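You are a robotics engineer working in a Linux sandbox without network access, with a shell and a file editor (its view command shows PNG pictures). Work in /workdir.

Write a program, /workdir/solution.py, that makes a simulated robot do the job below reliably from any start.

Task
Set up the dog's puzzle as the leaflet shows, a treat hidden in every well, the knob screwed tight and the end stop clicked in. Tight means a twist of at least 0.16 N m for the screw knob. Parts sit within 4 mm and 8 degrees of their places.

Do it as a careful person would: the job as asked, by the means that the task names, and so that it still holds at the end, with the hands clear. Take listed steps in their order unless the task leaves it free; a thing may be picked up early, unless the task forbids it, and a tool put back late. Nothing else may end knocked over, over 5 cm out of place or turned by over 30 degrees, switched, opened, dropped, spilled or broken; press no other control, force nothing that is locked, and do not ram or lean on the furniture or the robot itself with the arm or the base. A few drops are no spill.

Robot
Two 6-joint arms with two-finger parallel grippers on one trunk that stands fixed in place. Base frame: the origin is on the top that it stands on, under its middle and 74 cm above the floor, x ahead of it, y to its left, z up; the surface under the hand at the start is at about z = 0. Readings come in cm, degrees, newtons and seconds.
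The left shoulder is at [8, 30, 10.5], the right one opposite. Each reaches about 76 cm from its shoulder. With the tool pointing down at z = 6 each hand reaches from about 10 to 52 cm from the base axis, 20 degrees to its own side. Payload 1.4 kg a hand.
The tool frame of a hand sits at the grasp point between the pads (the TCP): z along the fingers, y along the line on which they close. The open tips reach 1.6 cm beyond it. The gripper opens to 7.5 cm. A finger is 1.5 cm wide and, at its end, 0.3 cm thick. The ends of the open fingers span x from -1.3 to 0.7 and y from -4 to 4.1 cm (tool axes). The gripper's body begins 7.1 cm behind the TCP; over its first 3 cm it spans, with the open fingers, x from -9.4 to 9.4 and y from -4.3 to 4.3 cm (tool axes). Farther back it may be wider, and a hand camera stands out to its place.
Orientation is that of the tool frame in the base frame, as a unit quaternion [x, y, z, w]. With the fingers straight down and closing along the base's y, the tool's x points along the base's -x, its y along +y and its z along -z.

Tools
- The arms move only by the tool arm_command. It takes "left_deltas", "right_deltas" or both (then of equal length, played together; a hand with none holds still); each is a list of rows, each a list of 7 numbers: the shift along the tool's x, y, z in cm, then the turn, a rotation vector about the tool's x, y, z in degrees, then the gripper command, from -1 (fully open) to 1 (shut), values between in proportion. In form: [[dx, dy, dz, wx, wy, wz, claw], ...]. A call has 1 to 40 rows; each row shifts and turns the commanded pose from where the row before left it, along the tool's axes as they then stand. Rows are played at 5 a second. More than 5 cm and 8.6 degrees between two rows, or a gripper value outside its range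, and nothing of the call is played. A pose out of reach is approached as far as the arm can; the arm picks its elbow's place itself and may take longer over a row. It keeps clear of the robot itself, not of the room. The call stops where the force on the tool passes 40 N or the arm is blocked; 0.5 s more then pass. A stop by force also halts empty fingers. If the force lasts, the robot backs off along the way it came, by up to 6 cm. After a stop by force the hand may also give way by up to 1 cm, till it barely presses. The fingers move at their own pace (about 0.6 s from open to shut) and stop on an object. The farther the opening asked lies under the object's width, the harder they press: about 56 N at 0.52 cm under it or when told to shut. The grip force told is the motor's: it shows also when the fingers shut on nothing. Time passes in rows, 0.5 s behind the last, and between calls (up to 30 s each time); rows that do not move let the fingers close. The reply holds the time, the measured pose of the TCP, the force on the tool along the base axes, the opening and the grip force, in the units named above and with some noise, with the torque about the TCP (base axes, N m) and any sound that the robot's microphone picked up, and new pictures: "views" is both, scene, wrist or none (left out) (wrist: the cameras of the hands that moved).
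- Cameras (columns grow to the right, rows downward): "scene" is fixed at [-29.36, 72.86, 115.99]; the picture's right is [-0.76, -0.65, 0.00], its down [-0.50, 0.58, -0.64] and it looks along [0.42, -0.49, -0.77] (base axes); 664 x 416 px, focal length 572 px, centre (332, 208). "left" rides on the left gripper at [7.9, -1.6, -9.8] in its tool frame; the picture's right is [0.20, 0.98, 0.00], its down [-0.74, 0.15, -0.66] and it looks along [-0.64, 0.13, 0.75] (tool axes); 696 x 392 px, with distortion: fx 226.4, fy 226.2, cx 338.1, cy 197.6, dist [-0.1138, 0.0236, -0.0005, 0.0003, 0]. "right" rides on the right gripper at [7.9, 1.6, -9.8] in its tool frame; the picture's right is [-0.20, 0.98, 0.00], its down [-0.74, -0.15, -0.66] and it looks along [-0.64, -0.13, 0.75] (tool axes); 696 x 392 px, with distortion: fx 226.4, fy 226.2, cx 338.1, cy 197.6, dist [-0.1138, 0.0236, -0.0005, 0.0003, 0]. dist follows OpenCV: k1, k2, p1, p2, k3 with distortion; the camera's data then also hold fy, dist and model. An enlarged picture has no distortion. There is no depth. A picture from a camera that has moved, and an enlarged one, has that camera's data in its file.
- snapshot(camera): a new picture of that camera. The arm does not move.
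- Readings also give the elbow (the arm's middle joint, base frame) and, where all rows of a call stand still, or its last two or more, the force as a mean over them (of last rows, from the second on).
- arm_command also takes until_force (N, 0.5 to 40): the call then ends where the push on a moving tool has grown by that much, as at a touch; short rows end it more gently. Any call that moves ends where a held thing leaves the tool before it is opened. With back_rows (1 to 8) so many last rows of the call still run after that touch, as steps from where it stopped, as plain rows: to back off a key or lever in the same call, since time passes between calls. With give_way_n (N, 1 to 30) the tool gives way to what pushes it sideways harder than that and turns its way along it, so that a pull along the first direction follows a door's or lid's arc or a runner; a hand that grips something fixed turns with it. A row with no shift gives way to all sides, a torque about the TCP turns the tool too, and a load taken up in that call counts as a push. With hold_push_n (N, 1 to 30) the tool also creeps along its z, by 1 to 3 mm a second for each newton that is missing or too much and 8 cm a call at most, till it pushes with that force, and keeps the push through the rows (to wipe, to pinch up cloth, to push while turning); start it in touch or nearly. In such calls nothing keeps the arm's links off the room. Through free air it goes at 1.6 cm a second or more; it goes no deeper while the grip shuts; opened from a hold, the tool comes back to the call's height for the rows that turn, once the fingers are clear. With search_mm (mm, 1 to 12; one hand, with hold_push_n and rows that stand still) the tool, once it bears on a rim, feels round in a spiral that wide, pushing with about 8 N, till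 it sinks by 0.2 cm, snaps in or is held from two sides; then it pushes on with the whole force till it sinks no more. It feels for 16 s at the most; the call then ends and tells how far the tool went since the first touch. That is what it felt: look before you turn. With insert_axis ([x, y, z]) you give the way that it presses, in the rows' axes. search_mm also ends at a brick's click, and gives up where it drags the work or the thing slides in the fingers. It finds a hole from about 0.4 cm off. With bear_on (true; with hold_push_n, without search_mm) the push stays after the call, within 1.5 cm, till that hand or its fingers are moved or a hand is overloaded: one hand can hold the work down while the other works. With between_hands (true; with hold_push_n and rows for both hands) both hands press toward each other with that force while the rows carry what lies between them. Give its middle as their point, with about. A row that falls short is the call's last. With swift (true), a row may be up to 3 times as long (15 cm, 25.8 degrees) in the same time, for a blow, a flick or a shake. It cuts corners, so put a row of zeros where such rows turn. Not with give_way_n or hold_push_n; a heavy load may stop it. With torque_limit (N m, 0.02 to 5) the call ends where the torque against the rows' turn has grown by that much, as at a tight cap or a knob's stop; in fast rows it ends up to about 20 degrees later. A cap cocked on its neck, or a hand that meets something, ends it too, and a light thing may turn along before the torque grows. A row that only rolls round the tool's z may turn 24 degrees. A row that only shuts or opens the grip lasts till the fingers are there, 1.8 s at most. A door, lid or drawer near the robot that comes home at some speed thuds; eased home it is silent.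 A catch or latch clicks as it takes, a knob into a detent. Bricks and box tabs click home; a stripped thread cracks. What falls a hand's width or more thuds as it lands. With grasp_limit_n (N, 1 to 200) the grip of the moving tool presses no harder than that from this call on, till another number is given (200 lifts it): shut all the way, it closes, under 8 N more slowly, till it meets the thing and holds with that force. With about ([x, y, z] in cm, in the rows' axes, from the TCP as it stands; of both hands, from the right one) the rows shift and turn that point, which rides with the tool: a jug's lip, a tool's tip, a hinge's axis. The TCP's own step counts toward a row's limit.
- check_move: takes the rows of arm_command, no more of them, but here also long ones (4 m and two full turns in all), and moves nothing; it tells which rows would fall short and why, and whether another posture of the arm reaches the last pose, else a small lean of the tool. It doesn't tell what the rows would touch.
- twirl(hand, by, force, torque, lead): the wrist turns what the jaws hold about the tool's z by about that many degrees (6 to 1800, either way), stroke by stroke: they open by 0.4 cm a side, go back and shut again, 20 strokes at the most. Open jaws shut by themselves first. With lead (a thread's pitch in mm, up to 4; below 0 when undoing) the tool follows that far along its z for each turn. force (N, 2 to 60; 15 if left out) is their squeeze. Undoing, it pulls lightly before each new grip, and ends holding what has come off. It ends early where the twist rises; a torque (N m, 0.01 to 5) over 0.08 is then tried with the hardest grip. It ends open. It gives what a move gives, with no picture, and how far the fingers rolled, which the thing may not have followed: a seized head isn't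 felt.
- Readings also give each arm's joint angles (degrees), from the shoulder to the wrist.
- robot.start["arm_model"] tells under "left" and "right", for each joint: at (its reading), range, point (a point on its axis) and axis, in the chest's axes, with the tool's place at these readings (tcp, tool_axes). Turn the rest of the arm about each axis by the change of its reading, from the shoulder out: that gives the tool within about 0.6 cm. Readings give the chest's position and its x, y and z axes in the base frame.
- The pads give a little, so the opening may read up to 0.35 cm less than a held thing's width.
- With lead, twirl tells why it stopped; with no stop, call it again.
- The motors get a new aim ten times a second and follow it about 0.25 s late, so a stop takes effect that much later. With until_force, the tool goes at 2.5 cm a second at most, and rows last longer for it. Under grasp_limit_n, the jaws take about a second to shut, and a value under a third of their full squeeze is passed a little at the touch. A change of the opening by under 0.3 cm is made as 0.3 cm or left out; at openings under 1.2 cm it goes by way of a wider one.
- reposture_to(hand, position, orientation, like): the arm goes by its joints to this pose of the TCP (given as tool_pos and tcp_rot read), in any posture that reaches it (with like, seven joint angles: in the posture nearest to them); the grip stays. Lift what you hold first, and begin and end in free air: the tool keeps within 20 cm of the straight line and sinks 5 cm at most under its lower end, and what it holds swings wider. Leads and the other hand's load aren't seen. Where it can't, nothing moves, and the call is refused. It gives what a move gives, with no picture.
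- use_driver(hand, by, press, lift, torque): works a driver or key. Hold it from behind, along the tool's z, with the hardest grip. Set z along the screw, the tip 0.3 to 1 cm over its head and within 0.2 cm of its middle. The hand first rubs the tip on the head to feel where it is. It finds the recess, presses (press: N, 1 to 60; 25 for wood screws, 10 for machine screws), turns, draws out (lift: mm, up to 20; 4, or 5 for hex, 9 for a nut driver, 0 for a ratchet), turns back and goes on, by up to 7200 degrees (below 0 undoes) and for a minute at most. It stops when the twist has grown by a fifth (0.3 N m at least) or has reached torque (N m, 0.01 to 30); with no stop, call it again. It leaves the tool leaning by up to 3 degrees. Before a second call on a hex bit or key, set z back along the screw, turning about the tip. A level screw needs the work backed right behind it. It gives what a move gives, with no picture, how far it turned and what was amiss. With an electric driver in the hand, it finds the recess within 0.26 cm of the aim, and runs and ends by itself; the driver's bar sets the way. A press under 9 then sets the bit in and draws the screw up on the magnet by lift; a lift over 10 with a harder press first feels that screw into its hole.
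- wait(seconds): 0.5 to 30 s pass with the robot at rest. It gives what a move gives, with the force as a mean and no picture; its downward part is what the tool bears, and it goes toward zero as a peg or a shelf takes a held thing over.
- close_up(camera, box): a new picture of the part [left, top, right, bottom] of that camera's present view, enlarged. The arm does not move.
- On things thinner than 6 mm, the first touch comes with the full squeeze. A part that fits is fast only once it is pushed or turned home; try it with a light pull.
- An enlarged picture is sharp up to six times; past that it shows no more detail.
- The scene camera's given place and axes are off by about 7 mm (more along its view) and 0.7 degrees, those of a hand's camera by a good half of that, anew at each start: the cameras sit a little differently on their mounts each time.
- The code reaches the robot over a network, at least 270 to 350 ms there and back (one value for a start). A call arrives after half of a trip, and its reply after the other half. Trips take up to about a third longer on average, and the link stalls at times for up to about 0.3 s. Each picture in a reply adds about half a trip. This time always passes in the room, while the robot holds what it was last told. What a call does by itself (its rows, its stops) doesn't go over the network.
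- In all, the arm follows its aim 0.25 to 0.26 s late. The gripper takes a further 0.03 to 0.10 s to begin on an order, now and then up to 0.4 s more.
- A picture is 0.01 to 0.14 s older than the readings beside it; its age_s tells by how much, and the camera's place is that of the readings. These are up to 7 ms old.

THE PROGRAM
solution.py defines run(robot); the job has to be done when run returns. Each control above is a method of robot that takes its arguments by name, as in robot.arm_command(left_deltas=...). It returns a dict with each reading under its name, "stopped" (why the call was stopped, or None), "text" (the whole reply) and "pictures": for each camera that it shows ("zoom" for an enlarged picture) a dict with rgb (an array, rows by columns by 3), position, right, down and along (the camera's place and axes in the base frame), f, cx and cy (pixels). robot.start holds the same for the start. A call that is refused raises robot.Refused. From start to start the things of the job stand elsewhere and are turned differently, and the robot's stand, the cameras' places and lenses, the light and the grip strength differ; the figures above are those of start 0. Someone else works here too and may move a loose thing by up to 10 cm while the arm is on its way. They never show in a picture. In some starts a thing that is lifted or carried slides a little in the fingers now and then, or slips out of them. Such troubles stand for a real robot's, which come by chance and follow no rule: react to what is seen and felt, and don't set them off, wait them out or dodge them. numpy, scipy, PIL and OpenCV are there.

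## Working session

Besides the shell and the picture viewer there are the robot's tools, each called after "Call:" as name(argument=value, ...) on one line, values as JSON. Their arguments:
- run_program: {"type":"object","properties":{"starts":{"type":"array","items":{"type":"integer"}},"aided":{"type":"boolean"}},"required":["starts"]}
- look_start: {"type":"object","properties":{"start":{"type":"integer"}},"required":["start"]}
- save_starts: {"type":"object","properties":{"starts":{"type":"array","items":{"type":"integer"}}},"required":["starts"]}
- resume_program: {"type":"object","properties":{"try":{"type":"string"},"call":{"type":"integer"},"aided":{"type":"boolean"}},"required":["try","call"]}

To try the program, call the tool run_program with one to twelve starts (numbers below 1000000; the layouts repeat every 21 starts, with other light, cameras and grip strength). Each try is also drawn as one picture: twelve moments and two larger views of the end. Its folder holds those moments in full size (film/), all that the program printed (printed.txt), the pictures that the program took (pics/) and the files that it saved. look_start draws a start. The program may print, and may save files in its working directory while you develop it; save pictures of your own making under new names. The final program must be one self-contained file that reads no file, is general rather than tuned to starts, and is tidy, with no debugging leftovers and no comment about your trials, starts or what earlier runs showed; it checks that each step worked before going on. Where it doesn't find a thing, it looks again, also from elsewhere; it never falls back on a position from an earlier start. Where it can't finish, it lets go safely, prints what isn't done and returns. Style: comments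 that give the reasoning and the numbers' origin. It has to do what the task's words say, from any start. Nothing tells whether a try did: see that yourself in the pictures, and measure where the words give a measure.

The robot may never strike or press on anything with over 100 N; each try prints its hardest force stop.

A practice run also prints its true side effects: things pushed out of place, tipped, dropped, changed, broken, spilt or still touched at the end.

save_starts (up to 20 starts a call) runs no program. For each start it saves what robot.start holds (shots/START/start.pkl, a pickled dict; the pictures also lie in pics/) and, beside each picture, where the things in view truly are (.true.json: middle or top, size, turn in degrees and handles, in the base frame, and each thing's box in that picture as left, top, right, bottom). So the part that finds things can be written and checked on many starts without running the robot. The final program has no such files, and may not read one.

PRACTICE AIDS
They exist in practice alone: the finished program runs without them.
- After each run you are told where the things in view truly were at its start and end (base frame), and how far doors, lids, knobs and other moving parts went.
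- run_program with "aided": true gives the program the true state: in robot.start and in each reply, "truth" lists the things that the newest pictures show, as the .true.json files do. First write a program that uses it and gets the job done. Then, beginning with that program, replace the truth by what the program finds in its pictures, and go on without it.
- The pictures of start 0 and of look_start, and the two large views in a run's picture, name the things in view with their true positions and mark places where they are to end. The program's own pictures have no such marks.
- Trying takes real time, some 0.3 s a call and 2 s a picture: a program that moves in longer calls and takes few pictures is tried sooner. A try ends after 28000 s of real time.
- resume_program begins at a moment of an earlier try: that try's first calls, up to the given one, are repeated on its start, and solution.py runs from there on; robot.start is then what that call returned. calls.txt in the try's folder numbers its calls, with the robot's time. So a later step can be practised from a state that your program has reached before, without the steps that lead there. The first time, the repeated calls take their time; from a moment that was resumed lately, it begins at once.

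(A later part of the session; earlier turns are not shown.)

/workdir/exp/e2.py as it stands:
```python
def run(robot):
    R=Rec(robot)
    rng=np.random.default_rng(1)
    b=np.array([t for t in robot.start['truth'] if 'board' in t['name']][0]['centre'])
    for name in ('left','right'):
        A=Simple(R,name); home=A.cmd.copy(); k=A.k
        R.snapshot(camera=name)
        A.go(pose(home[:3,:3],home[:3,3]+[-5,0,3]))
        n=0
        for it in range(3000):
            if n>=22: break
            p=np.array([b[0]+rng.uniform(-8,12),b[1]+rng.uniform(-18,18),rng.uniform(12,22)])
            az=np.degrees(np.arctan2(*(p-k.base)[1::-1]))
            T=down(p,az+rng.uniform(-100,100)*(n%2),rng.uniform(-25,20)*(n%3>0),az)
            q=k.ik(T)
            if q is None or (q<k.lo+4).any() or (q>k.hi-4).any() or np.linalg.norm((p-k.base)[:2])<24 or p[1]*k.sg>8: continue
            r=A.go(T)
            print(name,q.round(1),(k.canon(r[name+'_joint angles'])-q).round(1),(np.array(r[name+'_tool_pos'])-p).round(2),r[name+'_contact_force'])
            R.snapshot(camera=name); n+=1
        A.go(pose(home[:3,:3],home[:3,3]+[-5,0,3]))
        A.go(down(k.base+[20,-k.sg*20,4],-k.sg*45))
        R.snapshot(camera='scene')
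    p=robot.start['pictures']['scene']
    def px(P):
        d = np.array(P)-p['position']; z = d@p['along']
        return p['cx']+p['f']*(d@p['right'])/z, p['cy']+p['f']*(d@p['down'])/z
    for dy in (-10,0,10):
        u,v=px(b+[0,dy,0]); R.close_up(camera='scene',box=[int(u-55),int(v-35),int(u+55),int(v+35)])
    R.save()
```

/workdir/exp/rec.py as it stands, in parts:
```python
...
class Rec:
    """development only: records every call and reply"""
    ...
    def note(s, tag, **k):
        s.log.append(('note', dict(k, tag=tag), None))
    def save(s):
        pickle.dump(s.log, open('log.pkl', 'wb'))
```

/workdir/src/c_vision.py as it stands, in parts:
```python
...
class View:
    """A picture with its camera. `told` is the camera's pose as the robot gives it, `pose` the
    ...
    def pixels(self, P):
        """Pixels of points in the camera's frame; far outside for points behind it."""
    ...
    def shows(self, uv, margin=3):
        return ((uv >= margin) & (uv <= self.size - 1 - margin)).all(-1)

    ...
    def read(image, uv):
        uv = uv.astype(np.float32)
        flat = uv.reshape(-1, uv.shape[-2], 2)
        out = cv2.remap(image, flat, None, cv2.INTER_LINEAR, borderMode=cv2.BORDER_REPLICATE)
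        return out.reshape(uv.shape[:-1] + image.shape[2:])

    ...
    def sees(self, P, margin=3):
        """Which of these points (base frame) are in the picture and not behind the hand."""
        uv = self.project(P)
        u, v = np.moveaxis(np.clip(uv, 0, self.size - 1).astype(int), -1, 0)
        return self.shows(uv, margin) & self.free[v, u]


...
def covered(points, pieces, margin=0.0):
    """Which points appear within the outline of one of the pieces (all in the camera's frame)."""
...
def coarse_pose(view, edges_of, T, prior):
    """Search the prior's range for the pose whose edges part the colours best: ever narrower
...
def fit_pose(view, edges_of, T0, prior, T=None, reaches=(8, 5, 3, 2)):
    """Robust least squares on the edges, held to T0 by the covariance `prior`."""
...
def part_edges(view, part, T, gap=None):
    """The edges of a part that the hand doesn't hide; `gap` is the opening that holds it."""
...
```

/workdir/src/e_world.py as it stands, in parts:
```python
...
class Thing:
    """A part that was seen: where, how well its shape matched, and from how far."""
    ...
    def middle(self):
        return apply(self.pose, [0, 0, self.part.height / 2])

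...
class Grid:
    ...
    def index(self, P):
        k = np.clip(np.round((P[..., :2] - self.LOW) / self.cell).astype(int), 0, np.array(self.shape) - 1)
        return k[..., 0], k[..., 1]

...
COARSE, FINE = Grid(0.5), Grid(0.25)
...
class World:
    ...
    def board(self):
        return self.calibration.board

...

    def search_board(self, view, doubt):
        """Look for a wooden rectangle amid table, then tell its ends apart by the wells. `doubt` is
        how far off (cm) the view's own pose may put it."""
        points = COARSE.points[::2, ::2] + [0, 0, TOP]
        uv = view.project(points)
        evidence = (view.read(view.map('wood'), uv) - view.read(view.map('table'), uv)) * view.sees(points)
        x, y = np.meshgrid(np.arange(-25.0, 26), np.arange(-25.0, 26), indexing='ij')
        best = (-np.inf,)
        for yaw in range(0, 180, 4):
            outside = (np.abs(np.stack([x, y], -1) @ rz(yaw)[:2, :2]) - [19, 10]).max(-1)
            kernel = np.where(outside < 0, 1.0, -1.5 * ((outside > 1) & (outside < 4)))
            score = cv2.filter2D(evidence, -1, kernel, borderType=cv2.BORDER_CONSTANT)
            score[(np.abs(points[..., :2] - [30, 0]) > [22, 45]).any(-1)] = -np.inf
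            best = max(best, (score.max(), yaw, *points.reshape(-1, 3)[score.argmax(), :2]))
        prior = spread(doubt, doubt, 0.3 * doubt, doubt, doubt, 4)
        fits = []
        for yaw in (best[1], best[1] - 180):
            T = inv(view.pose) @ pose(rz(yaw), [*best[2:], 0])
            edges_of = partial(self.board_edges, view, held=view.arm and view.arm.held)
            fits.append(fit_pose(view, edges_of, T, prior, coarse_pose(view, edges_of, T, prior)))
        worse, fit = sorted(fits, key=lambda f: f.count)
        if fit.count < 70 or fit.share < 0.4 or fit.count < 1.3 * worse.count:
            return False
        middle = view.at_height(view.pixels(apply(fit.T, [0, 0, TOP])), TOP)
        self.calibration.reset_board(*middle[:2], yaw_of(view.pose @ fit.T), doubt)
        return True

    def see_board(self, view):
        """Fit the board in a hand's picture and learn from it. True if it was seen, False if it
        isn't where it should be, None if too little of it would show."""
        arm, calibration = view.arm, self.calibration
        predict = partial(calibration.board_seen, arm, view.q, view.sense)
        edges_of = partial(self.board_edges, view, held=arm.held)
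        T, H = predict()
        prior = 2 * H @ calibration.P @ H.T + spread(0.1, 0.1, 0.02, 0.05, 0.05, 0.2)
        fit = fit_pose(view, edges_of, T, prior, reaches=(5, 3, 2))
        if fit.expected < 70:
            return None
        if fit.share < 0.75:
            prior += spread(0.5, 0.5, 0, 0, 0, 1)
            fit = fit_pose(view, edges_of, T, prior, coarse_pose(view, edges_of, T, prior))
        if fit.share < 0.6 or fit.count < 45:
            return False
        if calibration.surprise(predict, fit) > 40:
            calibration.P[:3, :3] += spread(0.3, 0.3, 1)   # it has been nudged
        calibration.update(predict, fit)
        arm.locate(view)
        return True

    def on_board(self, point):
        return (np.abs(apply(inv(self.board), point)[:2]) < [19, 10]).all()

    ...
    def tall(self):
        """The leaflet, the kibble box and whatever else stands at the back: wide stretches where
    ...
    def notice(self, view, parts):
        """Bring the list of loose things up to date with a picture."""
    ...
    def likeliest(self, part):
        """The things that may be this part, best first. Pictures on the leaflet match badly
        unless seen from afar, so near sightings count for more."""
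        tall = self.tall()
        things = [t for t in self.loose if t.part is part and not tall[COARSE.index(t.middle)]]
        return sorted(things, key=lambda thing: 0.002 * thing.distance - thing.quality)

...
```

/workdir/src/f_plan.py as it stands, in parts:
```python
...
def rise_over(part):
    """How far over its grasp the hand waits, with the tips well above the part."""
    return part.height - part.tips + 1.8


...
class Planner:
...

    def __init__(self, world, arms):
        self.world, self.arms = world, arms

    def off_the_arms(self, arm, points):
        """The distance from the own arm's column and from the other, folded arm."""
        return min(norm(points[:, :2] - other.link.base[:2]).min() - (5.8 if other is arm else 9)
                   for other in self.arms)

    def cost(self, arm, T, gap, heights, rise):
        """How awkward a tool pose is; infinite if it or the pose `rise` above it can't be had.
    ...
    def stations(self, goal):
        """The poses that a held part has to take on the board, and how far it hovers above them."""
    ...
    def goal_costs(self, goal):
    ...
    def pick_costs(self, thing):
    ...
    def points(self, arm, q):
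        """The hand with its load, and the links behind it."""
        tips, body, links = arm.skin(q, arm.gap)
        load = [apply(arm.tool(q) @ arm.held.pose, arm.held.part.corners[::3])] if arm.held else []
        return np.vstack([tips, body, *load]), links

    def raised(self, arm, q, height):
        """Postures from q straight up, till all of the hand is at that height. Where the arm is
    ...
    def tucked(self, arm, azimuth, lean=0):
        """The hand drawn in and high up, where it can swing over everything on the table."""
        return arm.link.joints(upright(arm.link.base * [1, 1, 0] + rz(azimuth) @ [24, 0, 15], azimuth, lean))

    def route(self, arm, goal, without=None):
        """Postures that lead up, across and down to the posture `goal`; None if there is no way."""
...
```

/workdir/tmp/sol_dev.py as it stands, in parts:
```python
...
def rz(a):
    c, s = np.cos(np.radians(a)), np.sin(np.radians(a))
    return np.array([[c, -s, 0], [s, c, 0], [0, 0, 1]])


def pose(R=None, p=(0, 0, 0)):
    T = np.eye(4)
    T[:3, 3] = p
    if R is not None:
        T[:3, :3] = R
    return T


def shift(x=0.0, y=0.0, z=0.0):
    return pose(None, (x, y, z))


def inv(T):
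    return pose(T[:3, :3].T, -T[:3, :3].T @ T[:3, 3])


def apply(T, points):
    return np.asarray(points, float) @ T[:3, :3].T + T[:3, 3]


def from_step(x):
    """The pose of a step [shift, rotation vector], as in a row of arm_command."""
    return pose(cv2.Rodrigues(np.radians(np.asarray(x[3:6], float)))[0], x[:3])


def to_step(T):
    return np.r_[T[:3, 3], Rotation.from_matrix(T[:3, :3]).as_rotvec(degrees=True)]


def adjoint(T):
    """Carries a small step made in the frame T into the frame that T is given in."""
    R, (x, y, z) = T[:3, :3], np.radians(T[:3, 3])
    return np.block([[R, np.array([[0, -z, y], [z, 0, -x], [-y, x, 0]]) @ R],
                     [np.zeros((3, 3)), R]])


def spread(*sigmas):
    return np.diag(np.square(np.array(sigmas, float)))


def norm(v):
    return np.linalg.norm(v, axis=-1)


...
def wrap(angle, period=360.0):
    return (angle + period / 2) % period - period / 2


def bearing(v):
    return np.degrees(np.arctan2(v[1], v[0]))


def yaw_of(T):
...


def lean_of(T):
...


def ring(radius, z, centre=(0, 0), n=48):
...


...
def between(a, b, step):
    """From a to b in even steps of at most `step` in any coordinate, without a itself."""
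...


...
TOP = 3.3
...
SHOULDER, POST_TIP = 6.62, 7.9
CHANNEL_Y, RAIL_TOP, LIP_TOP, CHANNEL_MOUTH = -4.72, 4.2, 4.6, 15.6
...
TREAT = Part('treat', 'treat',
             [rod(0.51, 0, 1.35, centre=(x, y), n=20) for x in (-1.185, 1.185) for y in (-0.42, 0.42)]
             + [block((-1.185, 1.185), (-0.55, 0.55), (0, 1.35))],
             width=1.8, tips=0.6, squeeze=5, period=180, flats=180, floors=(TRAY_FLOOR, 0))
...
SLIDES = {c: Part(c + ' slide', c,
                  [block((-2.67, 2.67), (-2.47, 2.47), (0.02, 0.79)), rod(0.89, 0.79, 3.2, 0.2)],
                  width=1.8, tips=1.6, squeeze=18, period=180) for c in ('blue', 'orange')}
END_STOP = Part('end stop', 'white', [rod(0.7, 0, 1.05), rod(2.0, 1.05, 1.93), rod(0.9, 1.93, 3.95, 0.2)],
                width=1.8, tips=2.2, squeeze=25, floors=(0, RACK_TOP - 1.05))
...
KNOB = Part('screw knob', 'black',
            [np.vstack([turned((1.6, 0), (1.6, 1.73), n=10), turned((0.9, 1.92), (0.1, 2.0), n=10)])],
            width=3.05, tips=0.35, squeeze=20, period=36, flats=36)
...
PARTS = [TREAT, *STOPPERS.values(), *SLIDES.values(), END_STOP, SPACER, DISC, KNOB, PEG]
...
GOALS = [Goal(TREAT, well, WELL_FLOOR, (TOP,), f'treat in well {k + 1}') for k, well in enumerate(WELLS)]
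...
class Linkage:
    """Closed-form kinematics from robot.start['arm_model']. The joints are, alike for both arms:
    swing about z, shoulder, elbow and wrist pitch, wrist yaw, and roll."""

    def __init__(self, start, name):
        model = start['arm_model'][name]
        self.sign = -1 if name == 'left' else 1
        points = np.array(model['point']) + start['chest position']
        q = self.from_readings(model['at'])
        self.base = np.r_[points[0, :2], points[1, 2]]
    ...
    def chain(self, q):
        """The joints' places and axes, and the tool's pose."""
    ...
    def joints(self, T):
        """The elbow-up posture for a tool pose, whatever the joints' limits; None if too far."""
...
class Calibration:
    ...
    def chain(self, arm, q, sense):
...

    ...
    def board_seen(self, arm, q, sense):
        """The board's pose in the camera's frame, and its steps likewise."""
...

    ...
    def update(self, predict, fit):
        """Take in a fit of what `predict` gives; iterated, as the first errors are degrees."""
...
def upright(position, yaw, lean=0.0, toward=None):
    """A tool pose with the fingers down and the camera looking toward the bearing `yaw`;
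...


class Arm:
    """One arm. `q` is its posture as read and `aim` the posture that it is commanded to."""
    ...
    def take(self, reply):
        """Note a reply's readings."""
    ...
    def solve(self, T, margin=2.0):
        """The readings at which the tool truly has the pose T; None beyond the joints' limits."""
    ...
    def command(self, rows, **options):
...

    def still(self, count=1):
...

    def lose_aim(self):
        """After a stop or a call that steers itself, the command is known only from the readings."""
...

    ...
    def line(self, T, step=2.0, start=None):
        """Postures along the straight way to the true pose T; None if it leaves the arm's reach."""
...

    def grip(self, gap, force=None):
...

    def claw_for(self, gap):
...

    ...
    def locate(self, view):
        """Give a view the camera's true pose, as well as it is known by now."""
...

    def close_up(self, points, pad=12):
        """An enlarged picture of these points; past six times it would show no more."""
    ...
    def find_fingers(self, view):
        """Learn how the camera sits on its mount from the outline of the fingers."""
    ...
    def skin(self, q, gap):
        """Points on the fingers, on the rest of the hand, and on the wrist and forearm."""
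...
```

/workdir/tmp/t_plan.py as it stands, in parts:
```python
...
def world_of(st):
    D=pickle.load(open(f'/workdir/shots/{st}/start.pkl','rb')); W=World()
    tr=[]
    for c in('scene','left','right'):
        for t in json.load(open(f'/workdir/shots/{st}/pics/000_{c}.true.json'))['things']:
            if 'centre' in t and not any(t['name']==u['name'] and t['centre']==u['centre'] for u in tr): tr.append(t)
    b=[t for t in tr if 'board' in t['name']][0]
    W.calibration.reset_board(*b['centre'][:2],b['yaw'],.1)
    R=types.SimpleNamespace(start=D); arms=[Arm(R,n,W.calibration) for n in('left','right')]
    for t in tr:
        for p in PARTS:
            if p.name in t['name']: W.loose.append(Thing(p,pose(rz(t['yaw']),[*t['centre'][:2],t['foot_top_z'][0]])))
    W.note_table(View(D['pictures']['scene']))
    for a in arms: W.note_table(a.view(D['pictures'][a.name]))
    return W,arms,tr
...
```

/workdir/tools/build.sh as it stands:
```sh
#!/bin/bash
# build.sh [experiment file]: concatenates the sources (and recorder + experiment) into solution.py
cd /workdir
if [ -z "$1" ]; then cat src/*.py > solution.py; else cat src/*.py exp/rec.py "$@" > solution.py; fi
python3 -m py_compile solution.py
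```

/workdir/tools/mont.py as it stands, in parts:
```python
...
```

```bash
cd /workdir
python3 - <<'E'
import sys; sys.path.insert(0,'/workdir/tools'); sys.path.insert(0,'/workdir/tmp')
from t_plan import *
W,arms,tr=world_of(0); a=arms[0]; P=Planner(W,arms)
for r,z,l in ((24,15,0),(21,13,-8),(21,13,0),(20,11,-8),(26,15,25),(24,17,25),(22,10,-15),(18,12,0)):
    q=a.link.joints(upright(a.link.base*[1,1,0]+[r,0,z],0,l)); t,b,k=a.skin(q,7.5)
    print(r,z,l,q.round(0),P.off_the_arms(a,b).round(1),b[:,0].max().round(),k[:,0].max().round(),a.link.chain(q)[0][2].round())
E
cat >> src/c_vision.py <<'E'


def measure(view, part, P, prior, gap=None):
    """Fit a part that lies near the pose P (base frame)."""
    edges_of = partial(part_edges, view, part, gap=gap)
    T = inv(view.pose) @ P
    fit = fit_pose(view, edges_of, T, prior, coarse_pose(view, edges_of, T, prior))
    if fit.count:
        # Its distance is judged by its size, which is known to about 1 %.
        eye = inv(fit.T)[:3, 3]
        doubt = spread(0.01, 0.01, 0.01, 1, 1, 0.3)
        doubt[:3, :3] += np.outer(eye, eye) * 0.01 ** 2
        fit.information = np.linalg.solve(np.eye(6) + fit.information @ doubt, fit.information)
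    return fit


def blend(view, fit, P, prior):
    """The likeliest pose given a fit and the belief (P, prior), and how far the two disagree,
    as a squared Mahalanobis distance."""
    miss = to_step(inv(P) @ view.pose @ fit.T)
    pull = np.linalg.solve(np.eye(6) + fit.information @ prior, fit.information @ miss)
    return P @ from_step(prior @ pull), miss @ pull
E
cat > src/g_job.py <<'E'


# ---------------------------------------------------------------------------
# The job: look round, then fetch, fit and check each part in the leaflet's order.
# ---------------------------------------------------------------------------

class Setback(Exception):
    """A step went wrong in a way that a fresh look and another try may put right."""


class Job:
    def __init__(self, robot):
        self.robot = robot
        self.world = World()
        self.arms = [Arm(robot, name, self.world.calibration) for name in ('left', 'right')]
        self.planner = Planner(self.world, self.arms)
        self.done = {}   # each finished goal's thing

    # Moving

    def follow(self, arm, postures, **options):
        if postures is None:
            raise Setback('no way for the arm')
        stopped = arm.follow(postures, **options)
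        if stopped:
            raise Setback(stopped)

    def go(self, arm, q, **options):
        """Travel to a posture, with the other arm out of the way."""
        self.park(self.arms[arm is self.arms[0]])
        self.follow(arm, None if q is None else self.planner.route(arm, q), **options)

    def park(self, arm):
        q = self.planner.tucked(arm, -90 * arm.link.sign)
        if np.abs(arm.q - q).max() > 5:
            self.follow(arm, self.planner.route(arm, q))

    def align(self, arm, T, within):
        """Go straight to a tool pose, and correct what the joints' friction leaves."""
        for _ in range(4):
            self.follow(arm, arm.line(T))
            if norm((arm.tool() - T)[:2, 3]) < within:
                break

    # Looking round

    def wanted(self):
        return list({goal.part for goal in GOALS if goal not in self.done})

    def sweep(self, arm):
        """Pictures all round the arm's foot and farther out, with the hand drawn in and high."""
        views = []
        stances = [(azimuth, 26, 15, 25) for azimuth in (0, 45, 90)]
        stances += [(azimuth, 20, 11, -8) for azimuth in (100, 45, -5, -50)] + [(-45, 26, 15, 25)]
        for azimuth, reach, height, lean in stances:
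            azimuth *= -arm.link.sign
            T = upright(arm.link.base * [1, 1, 0] + rz(azimuth) @ [reach, 0, height], azimuth, lean)
            self.follow(arm, between(arm.q, arm.link.joints(T), 6), rest=2, views='wrist')
            views.append(arm.view(arm.reply['pictures'][arm.name]))
        self.follow(arm, between(arm.q, self.planner.tucked(arm, -90 * arm.link.sign), 6))
        return views

    def look_round(self):
        world = self.world
        views = [view for arm in self.arms for view in self.sweep(arm)]
        scene = View(self.robot.snapshot(camera='scene')['pictures']['scene'])
        if not any(world.search_board(view, 2.0) for view in [scene] + views):
            raise Setback("the board isn't to be seen")
        views.sort(key=lambda view: -view.sees(apply(world.board, world.FEATURES.point)).sum())
        for view in views:
            world.see_board(view.arm.locate(view))
        for view in views:
            world.notice(view.arm.locate(view), self.wanted())
        world.see_scene(scene, self.wanted())

    def calibrate(self, arm):
        """Look at the board from the postures at which the arm's errors are least known."""
        world, calibration = self.world, self.world.calibration
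        heights, features, postures = world.heights(), apply(world.board, world.FEATURES.point[::4]), []
        for x, y, roll, lean in itertools.product(range(-30, 31, 6), (-6, 4), (-70, 0, 70), (0, 20)):
            spot = apply(world.board, [x, y, 12.5])
            T = upright(spot, bearing(spot - arm.link.base) + roll, lean)
            if self.planner.cost(arm, T, arm.gap, heights, 1) < 4:
                seen = apply(inv(T @ arm.mount), features)
                if (arm.lens.shows(arm.lens.pixels(seen)) & ~covered(seen, arm.lens.blocked)).mean() > 0.35:
                    postures.append(arm.solve(T))

        def doubt(q):
            H = calibration.board_seen(arm, q, arm.sense)[1]
            return np.linalg.slogdet(H @ calibration.P @ H.T + spread(0.03, 0.03, 0.03, 0.1, 0.1, 0.1))[1]

        for _ in range(min(4, len(postures))):
            q = postures.pop(int(np.argmax([doubt(q) for q in postures])))
            self.go(arm, q, rest=2)
            self.look(arm)

    def look(self, arm):
        """A picture from where the hand is, for the board's place and the loose parts'."""
        view = arm.view()
        if self.world.see_board(view) is False and self.world.search_board(view, 0.5):
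            self.world.see_board(view)
        if not arm.held:
            self.world.notice(view, self.wanted())
        return view

    def begin(self):
        for arm in self.arms:
            arm.lens.blocked = arm.view(self.robot.start['pictures'][arm.name]).blocked
            arm.find_fingers(arm.view(self.robot.start['pictures'][arm.name]))
        self.look_round()
        for arm in self.arms:
            self.calibrate(arm)

    # Fetching

    def examine(self, arm, thing):
        """Measure a loose thing from just above it; None if it isn't there."""
        world, part = self.world, thing.part
        self.look(arm)
        near = [other for other in world.likeliest(part) if norm(other.middle - thing.middle) < 1 + part.radius]
        if not near:
            return None
        thing = near[0]
        view = arm.close_up(apply(thing.pose, part.corners))
        prior = spread(0.3, 0.3, 0.5, 0.3, 0.3, 10 if part.period else 0.1)
        turns = (0, 90) if part in SLIDES.values() else (0,)
        fit = max((measure(view, part, thing.pose @ pose(rz(turn)), prior) for turn in turns), key=lambda f: f.share)
        if fit.share < 0.6 or fit.count < 20:
            world.loose.remove(thing)
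            return None
        P = view.pose @ fit.T
        floors = (TOP, *part.floors) if world.on_board(P[:3, 3]) else part.floors
        floor = min(floors, key=lambda z: abs(z - P[2, 3]))
        P = blend(view, fit, pose(rz(yaw_of(P)), [*P[:2, 3], floor]), spread(1, 1, 0.08, 0.01, 0.01, 10))[0]
        thing.pose, thing.quality, thing.distance = P, 1.0, 0.0
        return thing

    def choose(self, goal):
        """The loose thing to fetch for a goal, and the plan for it."""
        things = self.world.likeliest(goal.part)
        if not things:
            self.look_round()
            things = self.world.likeliest(goal.part)
        if not things:
            raise Setback("it isn't to be seen")
        placing = self.planner.goal_costs(goal)
        if goal.part is TREAT:
            things.sort(key=lambda thing: min((self.planner.pick_costs(thing) + placing).min(), 50) - 10 * thing.quality)
        return things[0], placing

    def fetch(self, goal):
        """Take up the part for a goal. Returns the plan by which it was taken."""
        part = goal.part
        thing, placing = self.choose(goal)
        looked = False
        for _ in range(4):
            plan = self.planner.plan(thing, placing)
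            if plan.cost == np.inf:
                raise Setback('no hand can take it there')
            arm, T = plan.arm, thing.pose @ plan.grasp
            above = shift(z=rise_over(part)) @ T
            step = to_step(inv(arm.tool()) @ above)
            if looked and norm(step[:3]) < 1.5 and norm(step[3:]) < 15:
                break
            arm.claw = arm.claw_for(part.opening)
            self.go(arm, arm.solve(above if looked else shift(z=0.8) @ above) , rest=2)
            thing, looked = self.examine(arm, thing), True
            if thing is None:
                raise Setback("it isn't where it was")
        else:
            raise Setback("it won't stay put")
        self.align(arm, shift(z=rise_over(part) - 1.2) @ T, 0.12)
        self.follow(arm, arm.line(T, 0.7))
        arm.grip(0, part.squeeze)
        self.world.loose.remove(thing)
        if abs(arm.gap - part.width) > 0.45:
            raise Setback("it isn't between the fingers")
        # The pads have drawn it to their middle.
        H = inv(arm.tool()) @ thing.pose
        turned_by = pose(rz(yaw_of(inv(H) @ inv(plan.grasp)))) if part.flats else np.eye(4)
        H = H @ turned_by
        arm.held = Thing(part, shift(y=-H[1, 3]) @ H)
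        self.follow(arm, arm.line(shift(z=rise_over(part)) @ T, 1.0))
        return plan

    # Fitting

    def held_pose(self, arm):
        return arm.tool() @ arm.held.pose

    def tool_for(self, arm, P, foot):
        """The tool's pose that puts the held part over the pose P with its foot at this height."""
        return shift(z=foot - P[2, 3]) @ P @ inv(arm.held.pose)

    def check_hold(self, arm, P):
        """Measure how the part lies in the fingers, and the board beneath, in one close-up."""
        part, now = arm.held.part, self.held_pose(arm)
        view = arm.close_up(np.vstack([apply(now, part.corners), apply(P, ring(max(part.radius, 3.5), 0))]))
        self.world.see_board(view)
        tool = view.pose @ inv(view.mount)
        now = tool @ arm.held.pose
        # Between the pads it can only slide along them and swing about the closing line.
        A = adjoint(inv(arm.held.pose) @ shift(z=0.9))
        twist = spread(0, 0, 0, 0, 0, 2 if part.period else 0.1)
        firm = A @ spread(0.1, 0.04, 0.08, 0.3, 0.5, 0.3) @ A.T + twist
        slipped = A @ spread(0.4, 0.05, 0.4, 0.5, 7, 0.5) @ A.T + twist
        fit = measure(view, part, now, slipped, arm.gap)
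        if fit.share < 0.5 or fit.count < 15:
            return False
        now, surprise = blend(view, fit, now, firm)
        if surprise > 16:
            now = blend(view, fit, tool @ arm.held.pose, slipped)[0]
        arm.held.pose = inv(tool) @ now
        return True

    def turn_for(self, arm, goal):
        """Of the turns at which the held part looks the same, the handiest for its goal."""
        part, heights = goal.part, self.world.heights()
        poses, rise = self.planner.stations(goal)
        turns = [pose(rz(yaw)) for yaw in np.arange(0, 360, part.period or 12)]
        costs = [max(self.planner.cost(arm, P @ turn @ inv(arm.held.pose), part.width + 0.8, heights, rise)
                     for P in poses) for turn in turns]
        if min(costs) == np.inf:
            raise Setback("this grasp can't reach its place")
        return turns[int(np.argmin(costs))]

    def sink(self, arm, P, foot):
        """Lower the held part to a height; how far above it the part has come to rest."""
        self.follow(arm, arm.line(self.tool_for(arm, P, foot), 0.35), free=False)
        return self.held_pose(arm)[2, 3] - foot

    def press(self, arm, force, rows=5, **options):
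        down = [float(v) for v in -arm.tool()[2, :3]]
        reply, _ = arm.command(arm.still(rows), hold_push_n=force, insert_axis=down, **options)
        arm.lose_aim()
        return reply

    def pass_rim(self, arm, P, rim, floor):
        """Get the held part's foot past a rim."""
        self.align(arm, self.tool_for(arm, P, rim + 0.35), 0.05)
        self.sink(arm, P, max(rim - 0.6, floor - 0.1))
        if self.held_pose(arm)[2, 3] > rim - 0.3:
            self.press(arm, 6, search_mm=4)
        return self.held_pose(arm)[2, 3] < rim - 0.3

    def release(self, arm):
        part, P = arm.held.part, self.held_pose(arm)
        arm.grip(arm.gap + (0.5 if part is TREAT else 1.0))
        arm.held = None
        self.rise(arm, max(rise_over(part), 7.5 - arm.tool()[2, 3]))
        return Thing(part, P)

    def rise(self, arm, height):
        postures = self.planner.raised(arm, arm.q, self.planner.points(arm, arm.q)[0][:, 2].min() + height)
        self.follow(arm, postures[1:], rest=2)

    def set_down(self, arm, P):
        self.go(arm, arm.solve(self.tool_for(arm, P, 1.5)))
        self.sink(arm, P, -0.1)
        self.world.loose.append(self.release(arm))

    def fit(self, arm, goal):
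        world, part = self.world, goal.part
        turn = self.turn_for(arm, goal)
        hover = LIP_TOP + 1 if part is TREAT else goal.rims[0] + 1.5
        self.go(arm, arm.solve(self.tool_for(arm, world.board @ goal.entry @ turn, hover)), rest=2)
        self.look(arm)
        if not self.check_hold(arm, world.board @ goal.entry):
            raise Setback("it doesn't show in the fingers")
        P = world.board @ goal.entry @ turn
        if part is KNOB:
            self.align(arm, self.tool_for(arm, P, POST_TIP + 0.35), 0.04)
            self.sink(arm, P, POST_TIP - 0.4)
            for _ in range(3):
                reply = self.robot.twirl(hand=arm.name, by=1500, force=20, torque=0.25, lead=1.25)
                arm.take(reply)
                if reply['stopped']:
                    break
            arm.lose_aim()
        else:
            for rim in goal.rims:
                if not self.pass_rim(arm, P, rim, goal.foot):
                    raise Setback("it won't go in")
                P = shift(*(self.held_pose(arm) - P)[:2, 3] * 0.5) @ P
            if part is END_STOP:
                self.press(arm, 25, rows=10)
            else:
                self.sink(arm, P, goal.foot + (0.45 if part is TREAT else -0.1))
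        if part in SLIDES.values():
            end = world.board @ shift(x=-0.2) @ goal.pose @ turn
            self.follow(arm, arm.line(self.tool_for(arm, end, TOP), 0.6), free=False)
        self.release(arm)
        self.done[goal] = Thing(part, goal.pose @ turn)
        world.placed.append(self.done[goal])
        self.inspect(arm, goal)

    def inspect(self, arm, goal):
        part = goal.part
        P = self.world.board @ self.done[goal].pose
        view = arm.close_up(np.vstack([apply(P, part.corners), apply(P, ring(3.5, 0))]))
        self.world.see_board(view)
        P = self.world.board @ self.done[goal].pose
        fit = measure(view, part, P, spread(0.2, 0.2, 0.3, 2, 2, 5 if part.period else 0.1))
        return fit

    def finish(self, goal):
        for _ in range(3):
            plan = self.fetch(goal)
            if plan.halfway is None:
                return self.fit(plan.arm, goal)
            self.set_down(plan.arm, plan.halfway)


def run(robot):
    job = Job(robot)
    job.begin()
    for goal in GOALS:
        job.finish(goal)
    for arm in job.arms:
        job.park(arm)
E
python3 - <<'E'
s=open('/workdir/src/e_world.py').read()
s=s.replace('''    def on_board(self, point):''','''    def see_scene(self, view, parts):
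        """Take in a picture of the scene camera, with its mounting error taken out by the board."""
        A = adjoint(inv(self.board) @ view.pose)
        prior = A @ spread(0.7, 0.7, 1.2, 0.7, 0.7, 0.7) @ A.T
        T, edges_of = inv(view.pose) @ self.board, partial(self.board_edges, view)
        fit = fit_pose(view, edges_of, T, prior, coarse_pose(view, edges_of, T, prior))
        if fit.share > 0.4:
            view.pose = self.board @ inv(fit.T)
            self.notice(view, parts)

    def on_board(self, point):''')
open('/workdir/src/e_world.py','w').write(s)
E
cat > exp/trace.py <<'E'

# ---- development only: tracing by monkeypatch ----
import time as _time, traceback as _tb, os as _os
np.set_printoptions(suppress=True, linewidth=200, precision=2)
_LOG = open('dbg.txt', 'w'); _ST = {'n': 0, 'R': None, 'job': None, 'img': 0}
def _now():
    L = _ST['R'].log if _ST['R'] else []
    t = next((r['time'] for n, k, r in L[::-1] if r and 'time' in r), 0)
    return '[%d %.0f]' % (sum(n != 'note' for n, k, r in L) - 1, t)
def log(*a): print(_now(), *a, file=_LOG, flush=True)
def _wrap(owner, name, after=None, before=None):
    f = getattr(owner, name) if owner else globals()[name]
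    def g(*a, **k):
        if before: before(*a, **k)
        r = f(*a, **k)
        if after: after(r, *a, **k)
        return r
    if owner: setattr(owner, name, g)
    else: globals()[name] = g
def _truth(part, P):
    for n, k, r in _ST['R'].log[::-1]:
        if r and r.get('truth'):
            c = [t for t in r['truth'] if part.name in t['name'] and 'centre' in t]
            if not c: return None
            m = apply(P, [0, 0, part.height / 2]); t = min(c, key=lambda t: norm(m - t['centre']))
            return (m - t['centre']).round(2), round(float(wrap(yaw_of(P) - t['yaw'], part.period)), 1) if part.period else 0, t['tilt']
def _pic(view, edges, T, tag, more=None):
    im = np.ascontiguousarray(view.rgb.astype(np.uint8))
    for e, t, c in [(edges, T, (255, 0, 255))] + (more or []):
        for u in view.pixels(apply(t, e.point)): cv2.circle(im, (int(u[0] + .5), int(u[1] + .5)), 1, c, -1)
    cv2.putText(im, _now() + tag, (4, 14), 0, .5, (255, 0, 0), 1)
    _os.makedirs('dbg', exist_ok=True); _ST['img'] += 1
    cv2.imwrite('dbg/%03d.jpg' % _ST['img'], im[..., ::-1], [cv2.IMWRITE_JPEG_QUALITY, 85]); return _ST['img']
def _after_measure(fit, view, part, P, prior, gap=None):
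    n = _pic(view, part_edges(view, part, fit.T, gap), fit.T, ' %s %.2f' % (part.name, fit.share))
    if view.arm: _ST['R'].note('measure', part=PARTS.index(part), P=P, prior=prior, gap=gap, pose=view.pose, mount=view.mount, vgap=view.gap, white=view.white, T=fit.T, board=_ST['job'].world.board)
    log('    measure #%d' % n, part.name, '%d/%d' % (fit.count, fit.expected), 'step', to_step(inv(P) @ view.pose @ fit.T), 'z %.2f' % (view.pose @ fit.T)[2, 3], 'vs truth', _truth(part, view.pose @ fit.T))
_wrap(None, 'measure', _after_measure)
_wrap(None, 'blend', lambda r, view, fit, P, prior: log('    blend', to_step(inv(P) @ r[0]), 'surprise %.1f' % r[1]))
def _before_update(cal, predict, fit):
    log('    update %d/%d surprise %.1f' % (fit.count, fit.expected, cal.surprise(predict, fit)), to_step(inv(predict()[0]) @ fit.T))
_wrap(Calibration, 'update', before=_before_update)
_wrap(World, 'see_board', lambda r, w, v: None if r else log('    see_board', r))
_wrap(World, 'search_board', lambda r, w, v, d: log('  search_board', r, w.calibration.x[:3]))
def _things(job):
    w = job.world; log('board', w.calibration.x[:3])
    for t in sorted(w.loose, key=lambda t: t.part.name): log('   loose', t.part.name, t.pose[:3, 3].round(1), '%.0f q%.2f d%.0f' % (yaw_of(t.pose), t.quality, t.distance), 'lean %.0f' % lean_of(t.pose), 'TALL' * int(w.tall()[COARSE.index(t.middle)]))
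    h = w.heights().widened[0]; _os.makedirs('dbg', exist_ok=True); _ST['img'] += 1
    im = cv2.applyColorMap(np.clip(np.sqrt(h) * 70, 0, 255).astype(np.uint8), cv2.COLORMAP_JET)
    im[cv2.resize((~w.bare).astype(np.uint8), h.shape[::-1], interpolation=0) * (h == 0) > 0] = 90
    cv2.imwrite('dbg/%03d.jpg' % _ST['img'], im[::-1, ::-1]); log('map #%d' % _ST['img'])
_wrap(Job, 'begin', lambda r, job: _things(job))
_wrap(Planner, 'plan', lambda p, pl, thing, placing: log('  plan', thing.part.name, thing.pose[:3, 3].round(1), p.arm.name, 'cost %.1f lean %.0f' % (p.cost, -np.degrees(np.arcsin(p.grasp[2, 0]))), None if p.halfway is None else p.halfway[:2, 3]))
_wrap(Job, 'finish', before=lambda job, goal: log('GOAL', goal.name))
_wrap(Job, 'align', lambda r, job, arm, T, within: log('    align', (arm.tool() - T)[:3, 3]))
def _force(arm): return np.array(arm.reply.get(arm.name + '_mean force', arm.reply[arm.name + '_contact_force'])).round(0)
_wrap(Job, 'sink', lambda r, job, arm, P, foot: log('    sink to %.2f left %.2f' % (foot, r), 'off', (job.held_pose(arm) - P)[:2, 3], 'F', _force(arm), 'gap', arm.gap))
_wrap(Job, 'press', lambda r, job, arm, *a, **k: log('    press', a, k, 'foot', apply(inv(job.world.board), job.held_pose(arm)[:3, 3]), _force(arm)))
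_wrap(Job, 'release', before=lambda job, arm: log('    release at', apply(inv(job.world.board), job.held_pose(arm)[:3, 3]), _force(arm)))
_wrap(Arm, 'grip', lambda r, arm, *a, **k: log('    grip', a, 'gap', arm.gap, 'force', arm.reply[arm.name + '_grasp_force']))
def _said(r, arm, reply):
    keys = set(reply) | {'pictures'}
    extra = [l for l in reply.get('text', '').split('\n') if l.strip() and l.split(':')[0].strip() not in keys]
    odd = {k: v for k, v in reply.items() if not k.startswith(('left', 'right', 'chest')) and k not in ('time', 'text', 'pictures', 'truth', 'arm_model') and v}
    if extra or odd: log('    SAID', odd, ' | '.join(extra)[:500])
_wrap(Arm, 'take', _said)
_wrap(Setback, '__init__', before=lambda s, *a: log('SETBACK', *a))
_wrap(Job, '__init__', lambda r, job, robot: _ST.update(job=job))
_run = run
def run(robot):
    R = _ST['R'] = Rec(robot); t0 = _time.process_time()
    try: _run(R)
    except Exception: log(_tb.format_exc()); print(_tb.format_exc()[-300:])
    log('END cpu %.0f' % (_time.process_time() - t0)); R.save()
E
cat > exp/only_begin.py <<'E'
def _run(robot):
    job = Job(robot); job.begin()
E
tools/build.sh exp/trace.py exp/only_begin.py
```

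```text
24 15 0 [-0.  3. 96. 81. -0. -0.] 8.2 40.0 35.0 [ 9. 30. 37.]
21 13 -8 [ -0.   3. 102.  83.   0.  -0.] 6.6 38.0 34.0 [ 9. 30. 37.]
21 13 0 [ -0.  -4. 107.  77.  -0.  -0.] 5.1 37.0 32.0 [ 6. 30. 37.]
20 11 -8 [ -0.   1. 109.  78.   0.  -0.] 5.5 37.0 33.0 [ 9. 30. 37.]
26 15 25 [ -0. -16. 113.  58.  -0.  -0.] 5.8 38.0 29.0 [ 1. 30. 36.]
24 17 25 [ -0. -20. 111.  63.  -0.  -0.] 3.8 36.0 27.0 [-1. 30. 35.]
22 10 -15 [ -0.  12. 101.  82.   0.  -0.] 8.9 39.0 37.0 [14. 30. 36.]
18 12 0 [ -0. -11. 115.  75.  -0.  -0.] 2.1 34.0 29.0 [ 3. 30. 36.]
```

Call:
run_program(starts=[0,4,18], aided=true)

```text
start 0: the program ran to its end; ended at 141 s after 36 calls; force stops 0; side effects: none; picture: runs/009_start0/film.png
truly, at the start (base frame, cm): dog puzzle board middle [29.1, 3.5, 3.9], turned -89.0 degrees; bone shaped treat middle [30.9, -21.6, 1.1], turned -15.0 degrees; bone shaped treat middle [29.8, -26.4, 1.1], turned -9.0 degrees; bone shaped treat middle [28.7, -31.1, 1.1], turned -17.0 degrees; bone shaped treat middle [27.6, -35.9, 1.1], turned -21.0 degrees; bone shaped treat middle [36.2, -22.8, 1.1], turned -5.0 degrees; bone shaped treat middle [35.1, -27.6, 1.1], turned -12.0 degrees; bone shaped treat middle [33.9, -32.4, 1.1], turned -11.0 degrees; bone shaped treat middle [32.8, -37.1, 1.1], turned -12.0 degrees; red stopper middle [4.3, -10.3, 2.0], turned 16.0 degrees; green stopper middle [42.9, -47.4, 2.0], turned -100.0 degrees; yellow stopper middle [45.5, -32.0, 2.0], turned -9.0 degrees; blue slide middle [54.2, 30.8, 1.6], turned 80.0 degrees; orange slide middle [46.7, 46.1, 1.6], turned 177.0 degrees; spacer ring middle [46.4, -4.9, 2.3], turned -92.0 degrees; puzzle disc middle [22.9, 34.9, 1.4], turned 143.0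 degrees
truly, at the end (base frame, cm): dog puzzle board middle [29.1, 3.5, 3.9], turned -89.0 degrees; bone shaped treat middle [30.9, -21.6, 1.1], turned -15.0 degrees; bone shaped treat middle [29.8, -26.4, 1.1], turned -9.0 degrees; bone shaped treat middle [28.7, -31.1, 1.1], turned -17.0 degrees; bone shaped treat middle [27.6, -35.9, 1.1], turned -21.0 degrees; bone shaped treat middle [36.2, -22.8, 1.1], turned -5.0 degrees; bone shaped treat middle [35.1, -27.6, 1.1], turned -12.0 degrees; bone shaped treat middle [33.9, -32.4, 1.1], turned -11.0 degrees; bone shaped treat middle [32.8, -37.1, 1.1], turned -12.0 degrees; red stopper middle [4.3, -10.3, 2.0], turned 16.0 degrees; green stopper middle [42.9, -47.4, 2.0], turned -100.0 degrees; yellow stopper middle [45.5, -32.0, 2.0], turned -9.0 degrees; blue slide middle [54.2, 30.8, 1.6], turned 80.0 degrees; orange slide middle [46.7, 46.1, 1.6], turned 177.0 degrees; spacer ring middle [46.4, -4.9, 2.3], turned -92.0 degrees; puzzle disc middle [22.9, 34.9, 1.4], turned 143.0 degrees

start 4: the program ran to its end; ended at 138 s after 36 calls; force stops 0; side effects: none; picture: runs/009_start4/film.png
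truly, at the start (base frame, cm): dog puzzle board middle [22.4, -20.3, 3.9], turned -89.0 degrees; bone shaped treat middle [17.3, -45.4, 1.1], turned -2.0 degrees; bone shaped treat middle [17.3, -50.3, 1.1], turned 4.0 degrees; bone shaped treat middle [17.3, -55.2, 1.1], turned -4.0 degrees; bone shaped treat middle [17.3, -60.1, 1.1], turned -7.0 degrees; bone shaped treat middle [22.7, -45.4, 1.1], turned 9.0 degrees; bone shaped treat middle [22.7, -50.3, 1.1], turned 1.0 degrees; bone shaped treat middle [22.7, -55.2, 1.1], turned 3.0 degrees; bone shaped treat middle [22.7, -60.1, 1.1], turned 1.0 degrees; red stopper middle [-0.8, -45.2, 2.0], turned -44.0 degrees; green stopper middle [40.5, -37.5, 2.0], turned -32.0 degrees; yellow stopper middle [33.6, -71.4, 2.0], turned -141.0 degrees; blue slide middle [40.3, 0.9, 1.6], turned 156.0 degrees; orange slide middle [49.9, 12.5, 1.6], turned -59.0 degrees; spacer ring middle [42.0, -19.6, 2.3], turned -72.0 degrees; puzzle disc middle [17.1, 12.0, 1.4], turned 64.0 degrees
truly, at the end (base frame, cm): dog puzzle board middle [22.4, -20.3, 3.9], turned -89.0 degrees; bone shaped treat middle [17.3, -45.4, 1.1], turned -2.0 degrees; bone shaped treat middle [17.3, -50.3, 1.1], turned 4.0 degrees; bone shaped treat middle [17.3, -55.2, 1.1], turned -4.0 degrees; bone shaped treat middle [17.3, -60.1, 1.1], turned -7.0 degrees; bone shaped treat middle [22.7, -45.4, 1.1], turned 9.0 degrees; bone shaped treat middle [22.7, -50.3, 1.1], turned 1.0 degrees; bone shaped treat middle [22.7, -55.2, 1.1], turned 3.0 degrees; bone shaped treat middle [22.7, -60.1, 1.1], turned 1.0 degrees; red stopper middle [-0.8, -45.2, 2.0], turned -44.0 degrees; green stopper middle [40.5, -37.5, 2.0], turned -32.0 degrees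; yellow stopper middle [33.6, -71.4, 2.0], turned -141.0 degrees; blue slide middle [40.3, 0.9, 1.6], turned 156.0 degrees; orange slide middle [49.9, 12.5, 1.6], turned -59.0 degrees; spacer ring middle [42.0, -19.6, 2.3], turned -72.0 degrees; puzzle disc middle [17.1, 12.0, 1.4], turned 64.0 degrees

start 18: the program ran to its end; ended at 141 s after 36 calls; force stops 0; side effects: none; picture: runs/009_start18/film.png
truly, at the start (base frame, cm): dog puzzle board middle [24.6, -20.0, 3.9], turned -93.0 degrees; bone shaped treat middle [7.7, -49.5, 1.1], turned 18.0 degrees; bone shaped treat middle [9.4, -54.1, 1.1], turned 24.0 degrees; bone shaped treat middle [11.0, -58.7, 1.1], turned 16.0 degrees; bone shaped treat middle [12.7, -63.4, 1.1], turned 12.0 degrees; bone shaped treat middle [12.8, -47.7, 1.1], turned 28.0 degrees; bone shaped treat middle [14.5, -52.3, 1.1], turned 21.0 degrees; bone shaped treat middle [16.1, -56.9, 1.1], turned 22.0 degrees; bone shaped treat middle [17.8, -61.5, 1.1], turned 21.0 degrees; red stopper middle [42.5, -49.9, 2.0], turned 85.0 degrees; green stopper middle [30.3, -69.8, 2.0], turned 176.0 degrees; yellow stopper middle [34.6, -48.5, 2.0], turned -14.0 degrees; blue slide middle [32.9, 10.2, 1.6], turned -125.0 degrees; orange slide middle [48.4, 10.1, 1.6], turned 3.0 degrees; spacer ring middle [39.5, -20.1, 2.3], turned -94.0 degrees; puzzle disc middle [14.8, 14.3, 1.4], turned -167.0 degrees
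truly, at the end (base frame, cm): dog puzzle board middle [24.6, -20.0, 3.9], turned -93.0 degrees; bone shaped treat middle [7.7, -49.5, 1.1], turned 18.0 degrees; bone shaped treat middle [9.4, -54.1, 1.1], turned 24.0 degrees; bone shaped treat middle [11.0, -58.7, 1.1], turned 16.0 degrees; bone shaped treat middle [12.7, -63.4, 1.1], turned 12.0 degrees; bone shaped treat middle [12.8, -47.7, 1.1], turned 28.0 degrees; bone shaped treat middle [14.5, -52.3, 1.1], turned 21.0 degrees; bone shaped treat middle [16.1, -56.9, 1.1], turned 22.0 degrees; bone shaped treat middle [17.8, -61.5, 1.1], turned 21.0 degrees; red stopper middle [42.5, -49.9, 2.0], turned 85.0 degrees; green stopper middle [30.3, -69.8, 2.0], turned 176.0 degrees; yellow stopper middle [34.6, -48.5, 2.0], turned -14.0 degrees; blue slide middle [32.9, 10.2, 1.6], turned -125.0 degrees; orange slide middle [48.4, 10.1, 1.6], turned 3.0 degrees; spacer ring middle [39.5, -20.1, 2.3], turned -94.0 degrees; puzzle disc middle [14.8, 14.3, 1.4], turned -167.0 degrees
```

```bash
cd /workdir; cat runs/009_start0/dbg.txt | cut -c1-170; grep -c . runs/009_start4/dbg.txt; grep -v update runs/009_start4/dbg.txt | grep -v see_board | cut -c1-150| tail -45; python3 tools/mont.py tmp/a.png 1 1 runs/009_start*/dbg/001.jpg
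```

```text
[0 0]     update 224/277 surprise 0.5 [ 0.13 -0.   -0.11 -0.08 -0.3  -0.07]
[0 0]     update 231/277 surprise 2.7 [-0.17  0.46 -0.21 -0.18 -0.51 -0.04]
[19 62]   search_board True [ 31.99   3.24 -89.59]
[19 62]     update 323/354 surprise 4.8 [ 1.16 -2.86  0.47  1.81 -1.45 -0.94]
[19 62]     update 326/355 surprise 1.1 [-0.4   0.82 -0.18  0.09  0.3  -2.  ]
[19 62]     update 238/238 surprise 4.8 [-0.51 -0.68 -0.45 -0.27  0.29 -0.43]
[19 62]     update 209/216 surprise 1.9 [ 0.19 -0.32 -0.56 -0.25 -0.79  0.48]
[19 62]     update 157/175 surprise 1.7 [-0.09  0.06  0.04  0.16  0.09  0.1 ]
[19 62]     update 135/168 surprise 1.6 [ 0.07  0.05  0.06  0.28 -0.14  0.06]
[19 62]     update 102/102 surprise 1.1 [-0.01 -0.01 -0.01 -0.02 -0.02 -0.16]
[19 62]     update 130/132 surprise 1.9 [0.01 0.06 0.04 0.01 0.07 0.04]
[19 62]     see_board None
[19 62]     see_board None
[19 62]     see_board None
[19 62]     see_board None
[19 62]     see_board None
[19 62]     see_board None
[19 62]     see_board None
[19 62]     see_board None
[21 78]     update 238/263 surprise 13.2 [ 0.29  0.2  -0.01  0.34 -0.4   0.18]
[23 86]     update 234/257 surprise 0.7 [-0.    0.05  0.02 -0.03 -0.04  0.  ]
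[25 95]     update 109/164 surprise 3.9 [ 0.15  0.11  0.14  0.19 -0.19  0.07]
[27 101]     update 182/186 surprise 5.8 [-0.1   0.01 -0.03 -0.12  0.02  0.11]
[30 118]     update 211/211 surprise 4.5 [-0.01  0.18 -0.11  0.   -0.22 -0.09]
[32 126]     update 195/226 surprise 3.8 [-0.05  0.1   0.13  0.3   0.1  -0.02]
[34 135]     update 281/358 surprise 1.1 [-0.02  0.1   0.04  0.08  0.02 -0.06]
[36 141]     update 209/209 surprise 4.6 [ 0.11 -0.03  0.01  0.04 -0.07 -0.15]
[36 141] board [ 28.39   3.56 -88.89]
[36 141]    loose blue slide [53.3 31.2  0. ] 84 q0.81 d43 lean 0 
[36 141]    loose disc [21.8 35.   0. ] -156 q0.96 d32 lean 0 
[36 141]    loose end stop [10.3 11.7  0. ] 0 q0.92 d22 lean 0 
[36 141]    loose end stop [ 11.5 -72.6  -0. ] 0 q0.58 d75 lean 0 
[36 141]    loose green stopper [ 42.7 -47.4   0. ] 0 q0.96 d34 lean 0 
[36 141]    loose locking peg [41.3 24.6  0. ] 0 q0.88 d34 lean 0 
[36 141]    loose orange slide [45.6 46.5  0. ] 0 q0.71 d35 lean 0 
[36 141]    loose red stopper [  3.6 -10.3   0. ] 0 q0.96 d37 lean 0 
[36 141]    loose screw knob [ 6.4 38.1 -0. ] 12 q0.63 d24 lean 0 
[36 141]    loose screw knob [ 43.1 -12.3   0. ] 12 q0.92 d27 lean 0 
[36 141]    loose spacer ring [47.  -6.4  0. ] 0 q0.80 d22 lean 0 
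[36 141]    loose spacer ring [ 37.3 -19.6   2. ] 0 q0.61 d30 lean 0 
[36 141]    loose spacer ring [49.3 -4.6  0. ] 0 q0.83 d31 lean 0 
[36 141]    loose spacer ring [ 67.2 -59.6   2. ] 0 q0.64 d72 lean 0 
[36 141]    loose spacer ring [65.6 68.6  2. ] 0 q0.56 d77 lean 0 
[36 141]    loose treat [ 29.4 -26.4   0. ] 0 q0.71 d22 lean 0 
[36 141]    loose treat [ 30.1 -21.5   0.4] 168 q0.70 d23 lean 0 
[36 141]    loose treat [ 35.9 -22.6   0.4] 12 q0.63 d33 lean 0 
[36 141]    loose treat [ 34.8 -27.4   0.4] 0 q0.57 d30 lean 0 
[36 141]    loose treat [ 27.2 -35.9   0.4] 168 q0.60 d24 lean 0 
[36 141]    loose treat [ 32.9 -37.1   0. ] 0 q0.55 d26 lean 0 
[36 141]    loose treat [ 28.4 -31.    0.4] 0 q0.63 d20 lean 0 
[36 141]    loose treat [ 33.8 -32.2   0.4] 0 q0.60 d23 lean 0 
[36 141]    loose yellow stopper [ 45.1 -31.8   0. ] 0 q0.92 d32 lean 0 
[36 141] map #1
[36 141] END cpu 16
55
[19 60]   search_board False [0. 0. 0.]
[19 60]   search_board False [0. 0. 0.]
[19 60]   search_board False [0. 0. 0.]
[19 60]   search_board False [0. 0. 0.]
[19 60]   search_board False [0. 0. 0.]
[19 60]   search_board False [0. 0. 0.]
[19 60]   search_board False [0. 0. 0.]
[19 60]   search_board True [ 21.83 -23.2  -89.23]
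[36 138] board [ 21.27 -20.45 -88.91]
[36 138]    loose blue slide [39.1  0.9  0. ] 156 q0.86 d42 lean 0 
[36 138]    loose disc [16.  12.4  0. ] 60 q0.94 d23 lean 0 
[36 138]    loose end stop [-7.9 59.5  0. ] 0 q0.66 d30 lean 0 
[36 138]    loose end stop [ 19.4 -47.7   0. ] 0 q0.60 d47 lean 0 
[36 138]    loose end stop [ 39.7 -12.9   0. ] 0 q0.79 d35 lean 0 
[36 138]    loose green stopper [ 39.5 -37.8   0. ] 0 q0.97 d30 lean 0 
[36 138]    loose locking peg [ 38.1 -26.6   0. ] 0 q0.76 d47 lean 0 
[36 138]    loose orange slide [48.2 12.9  0. ] 108 q0.57 d38 lean 0 
[36 138]    loose red stopper [ -1.8 -45.6   0. ] 0 q0.97 d23 lean 0 
[36 138]    loose screw knob [  7.1 -38.2   0. ] 12 q0.71 d23 lean 0 
[36 138]    loose screw knob [ 6.6 38.7 -0. ] 0 q0.70 d23 lean 0 
[36 138]    loose screw knob [ 33.8 -52.9   0. ] 0 q0.73 d65 lean 0 
[36 138]    loose spacer ring [ 43.5 -21.5   0. ] 0 q0.79 d30 lean 0 
[36 138]    loose spacer ring [60.3 46.1  2. ] 0 q0.61 d57 lean 0 
[36 138]    loose treat [ 22.  -45.7   0.4] 0 q0.56 d26 lean 0 
[36 138]    loose treat [ 16.5 -45.7   0.4] 168 q0.57 d23 lean 0 
[36 138]    loose treat [ 21.8 -52.9   0.4] 84 q0.61 d63 lean 0 
[36 138]    loose yellow stopper [ 32.8 -71.6   0. ] 0 q0.77 d41 lean 0 
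[36 138] map #1
[36 138] END cpu 17
```

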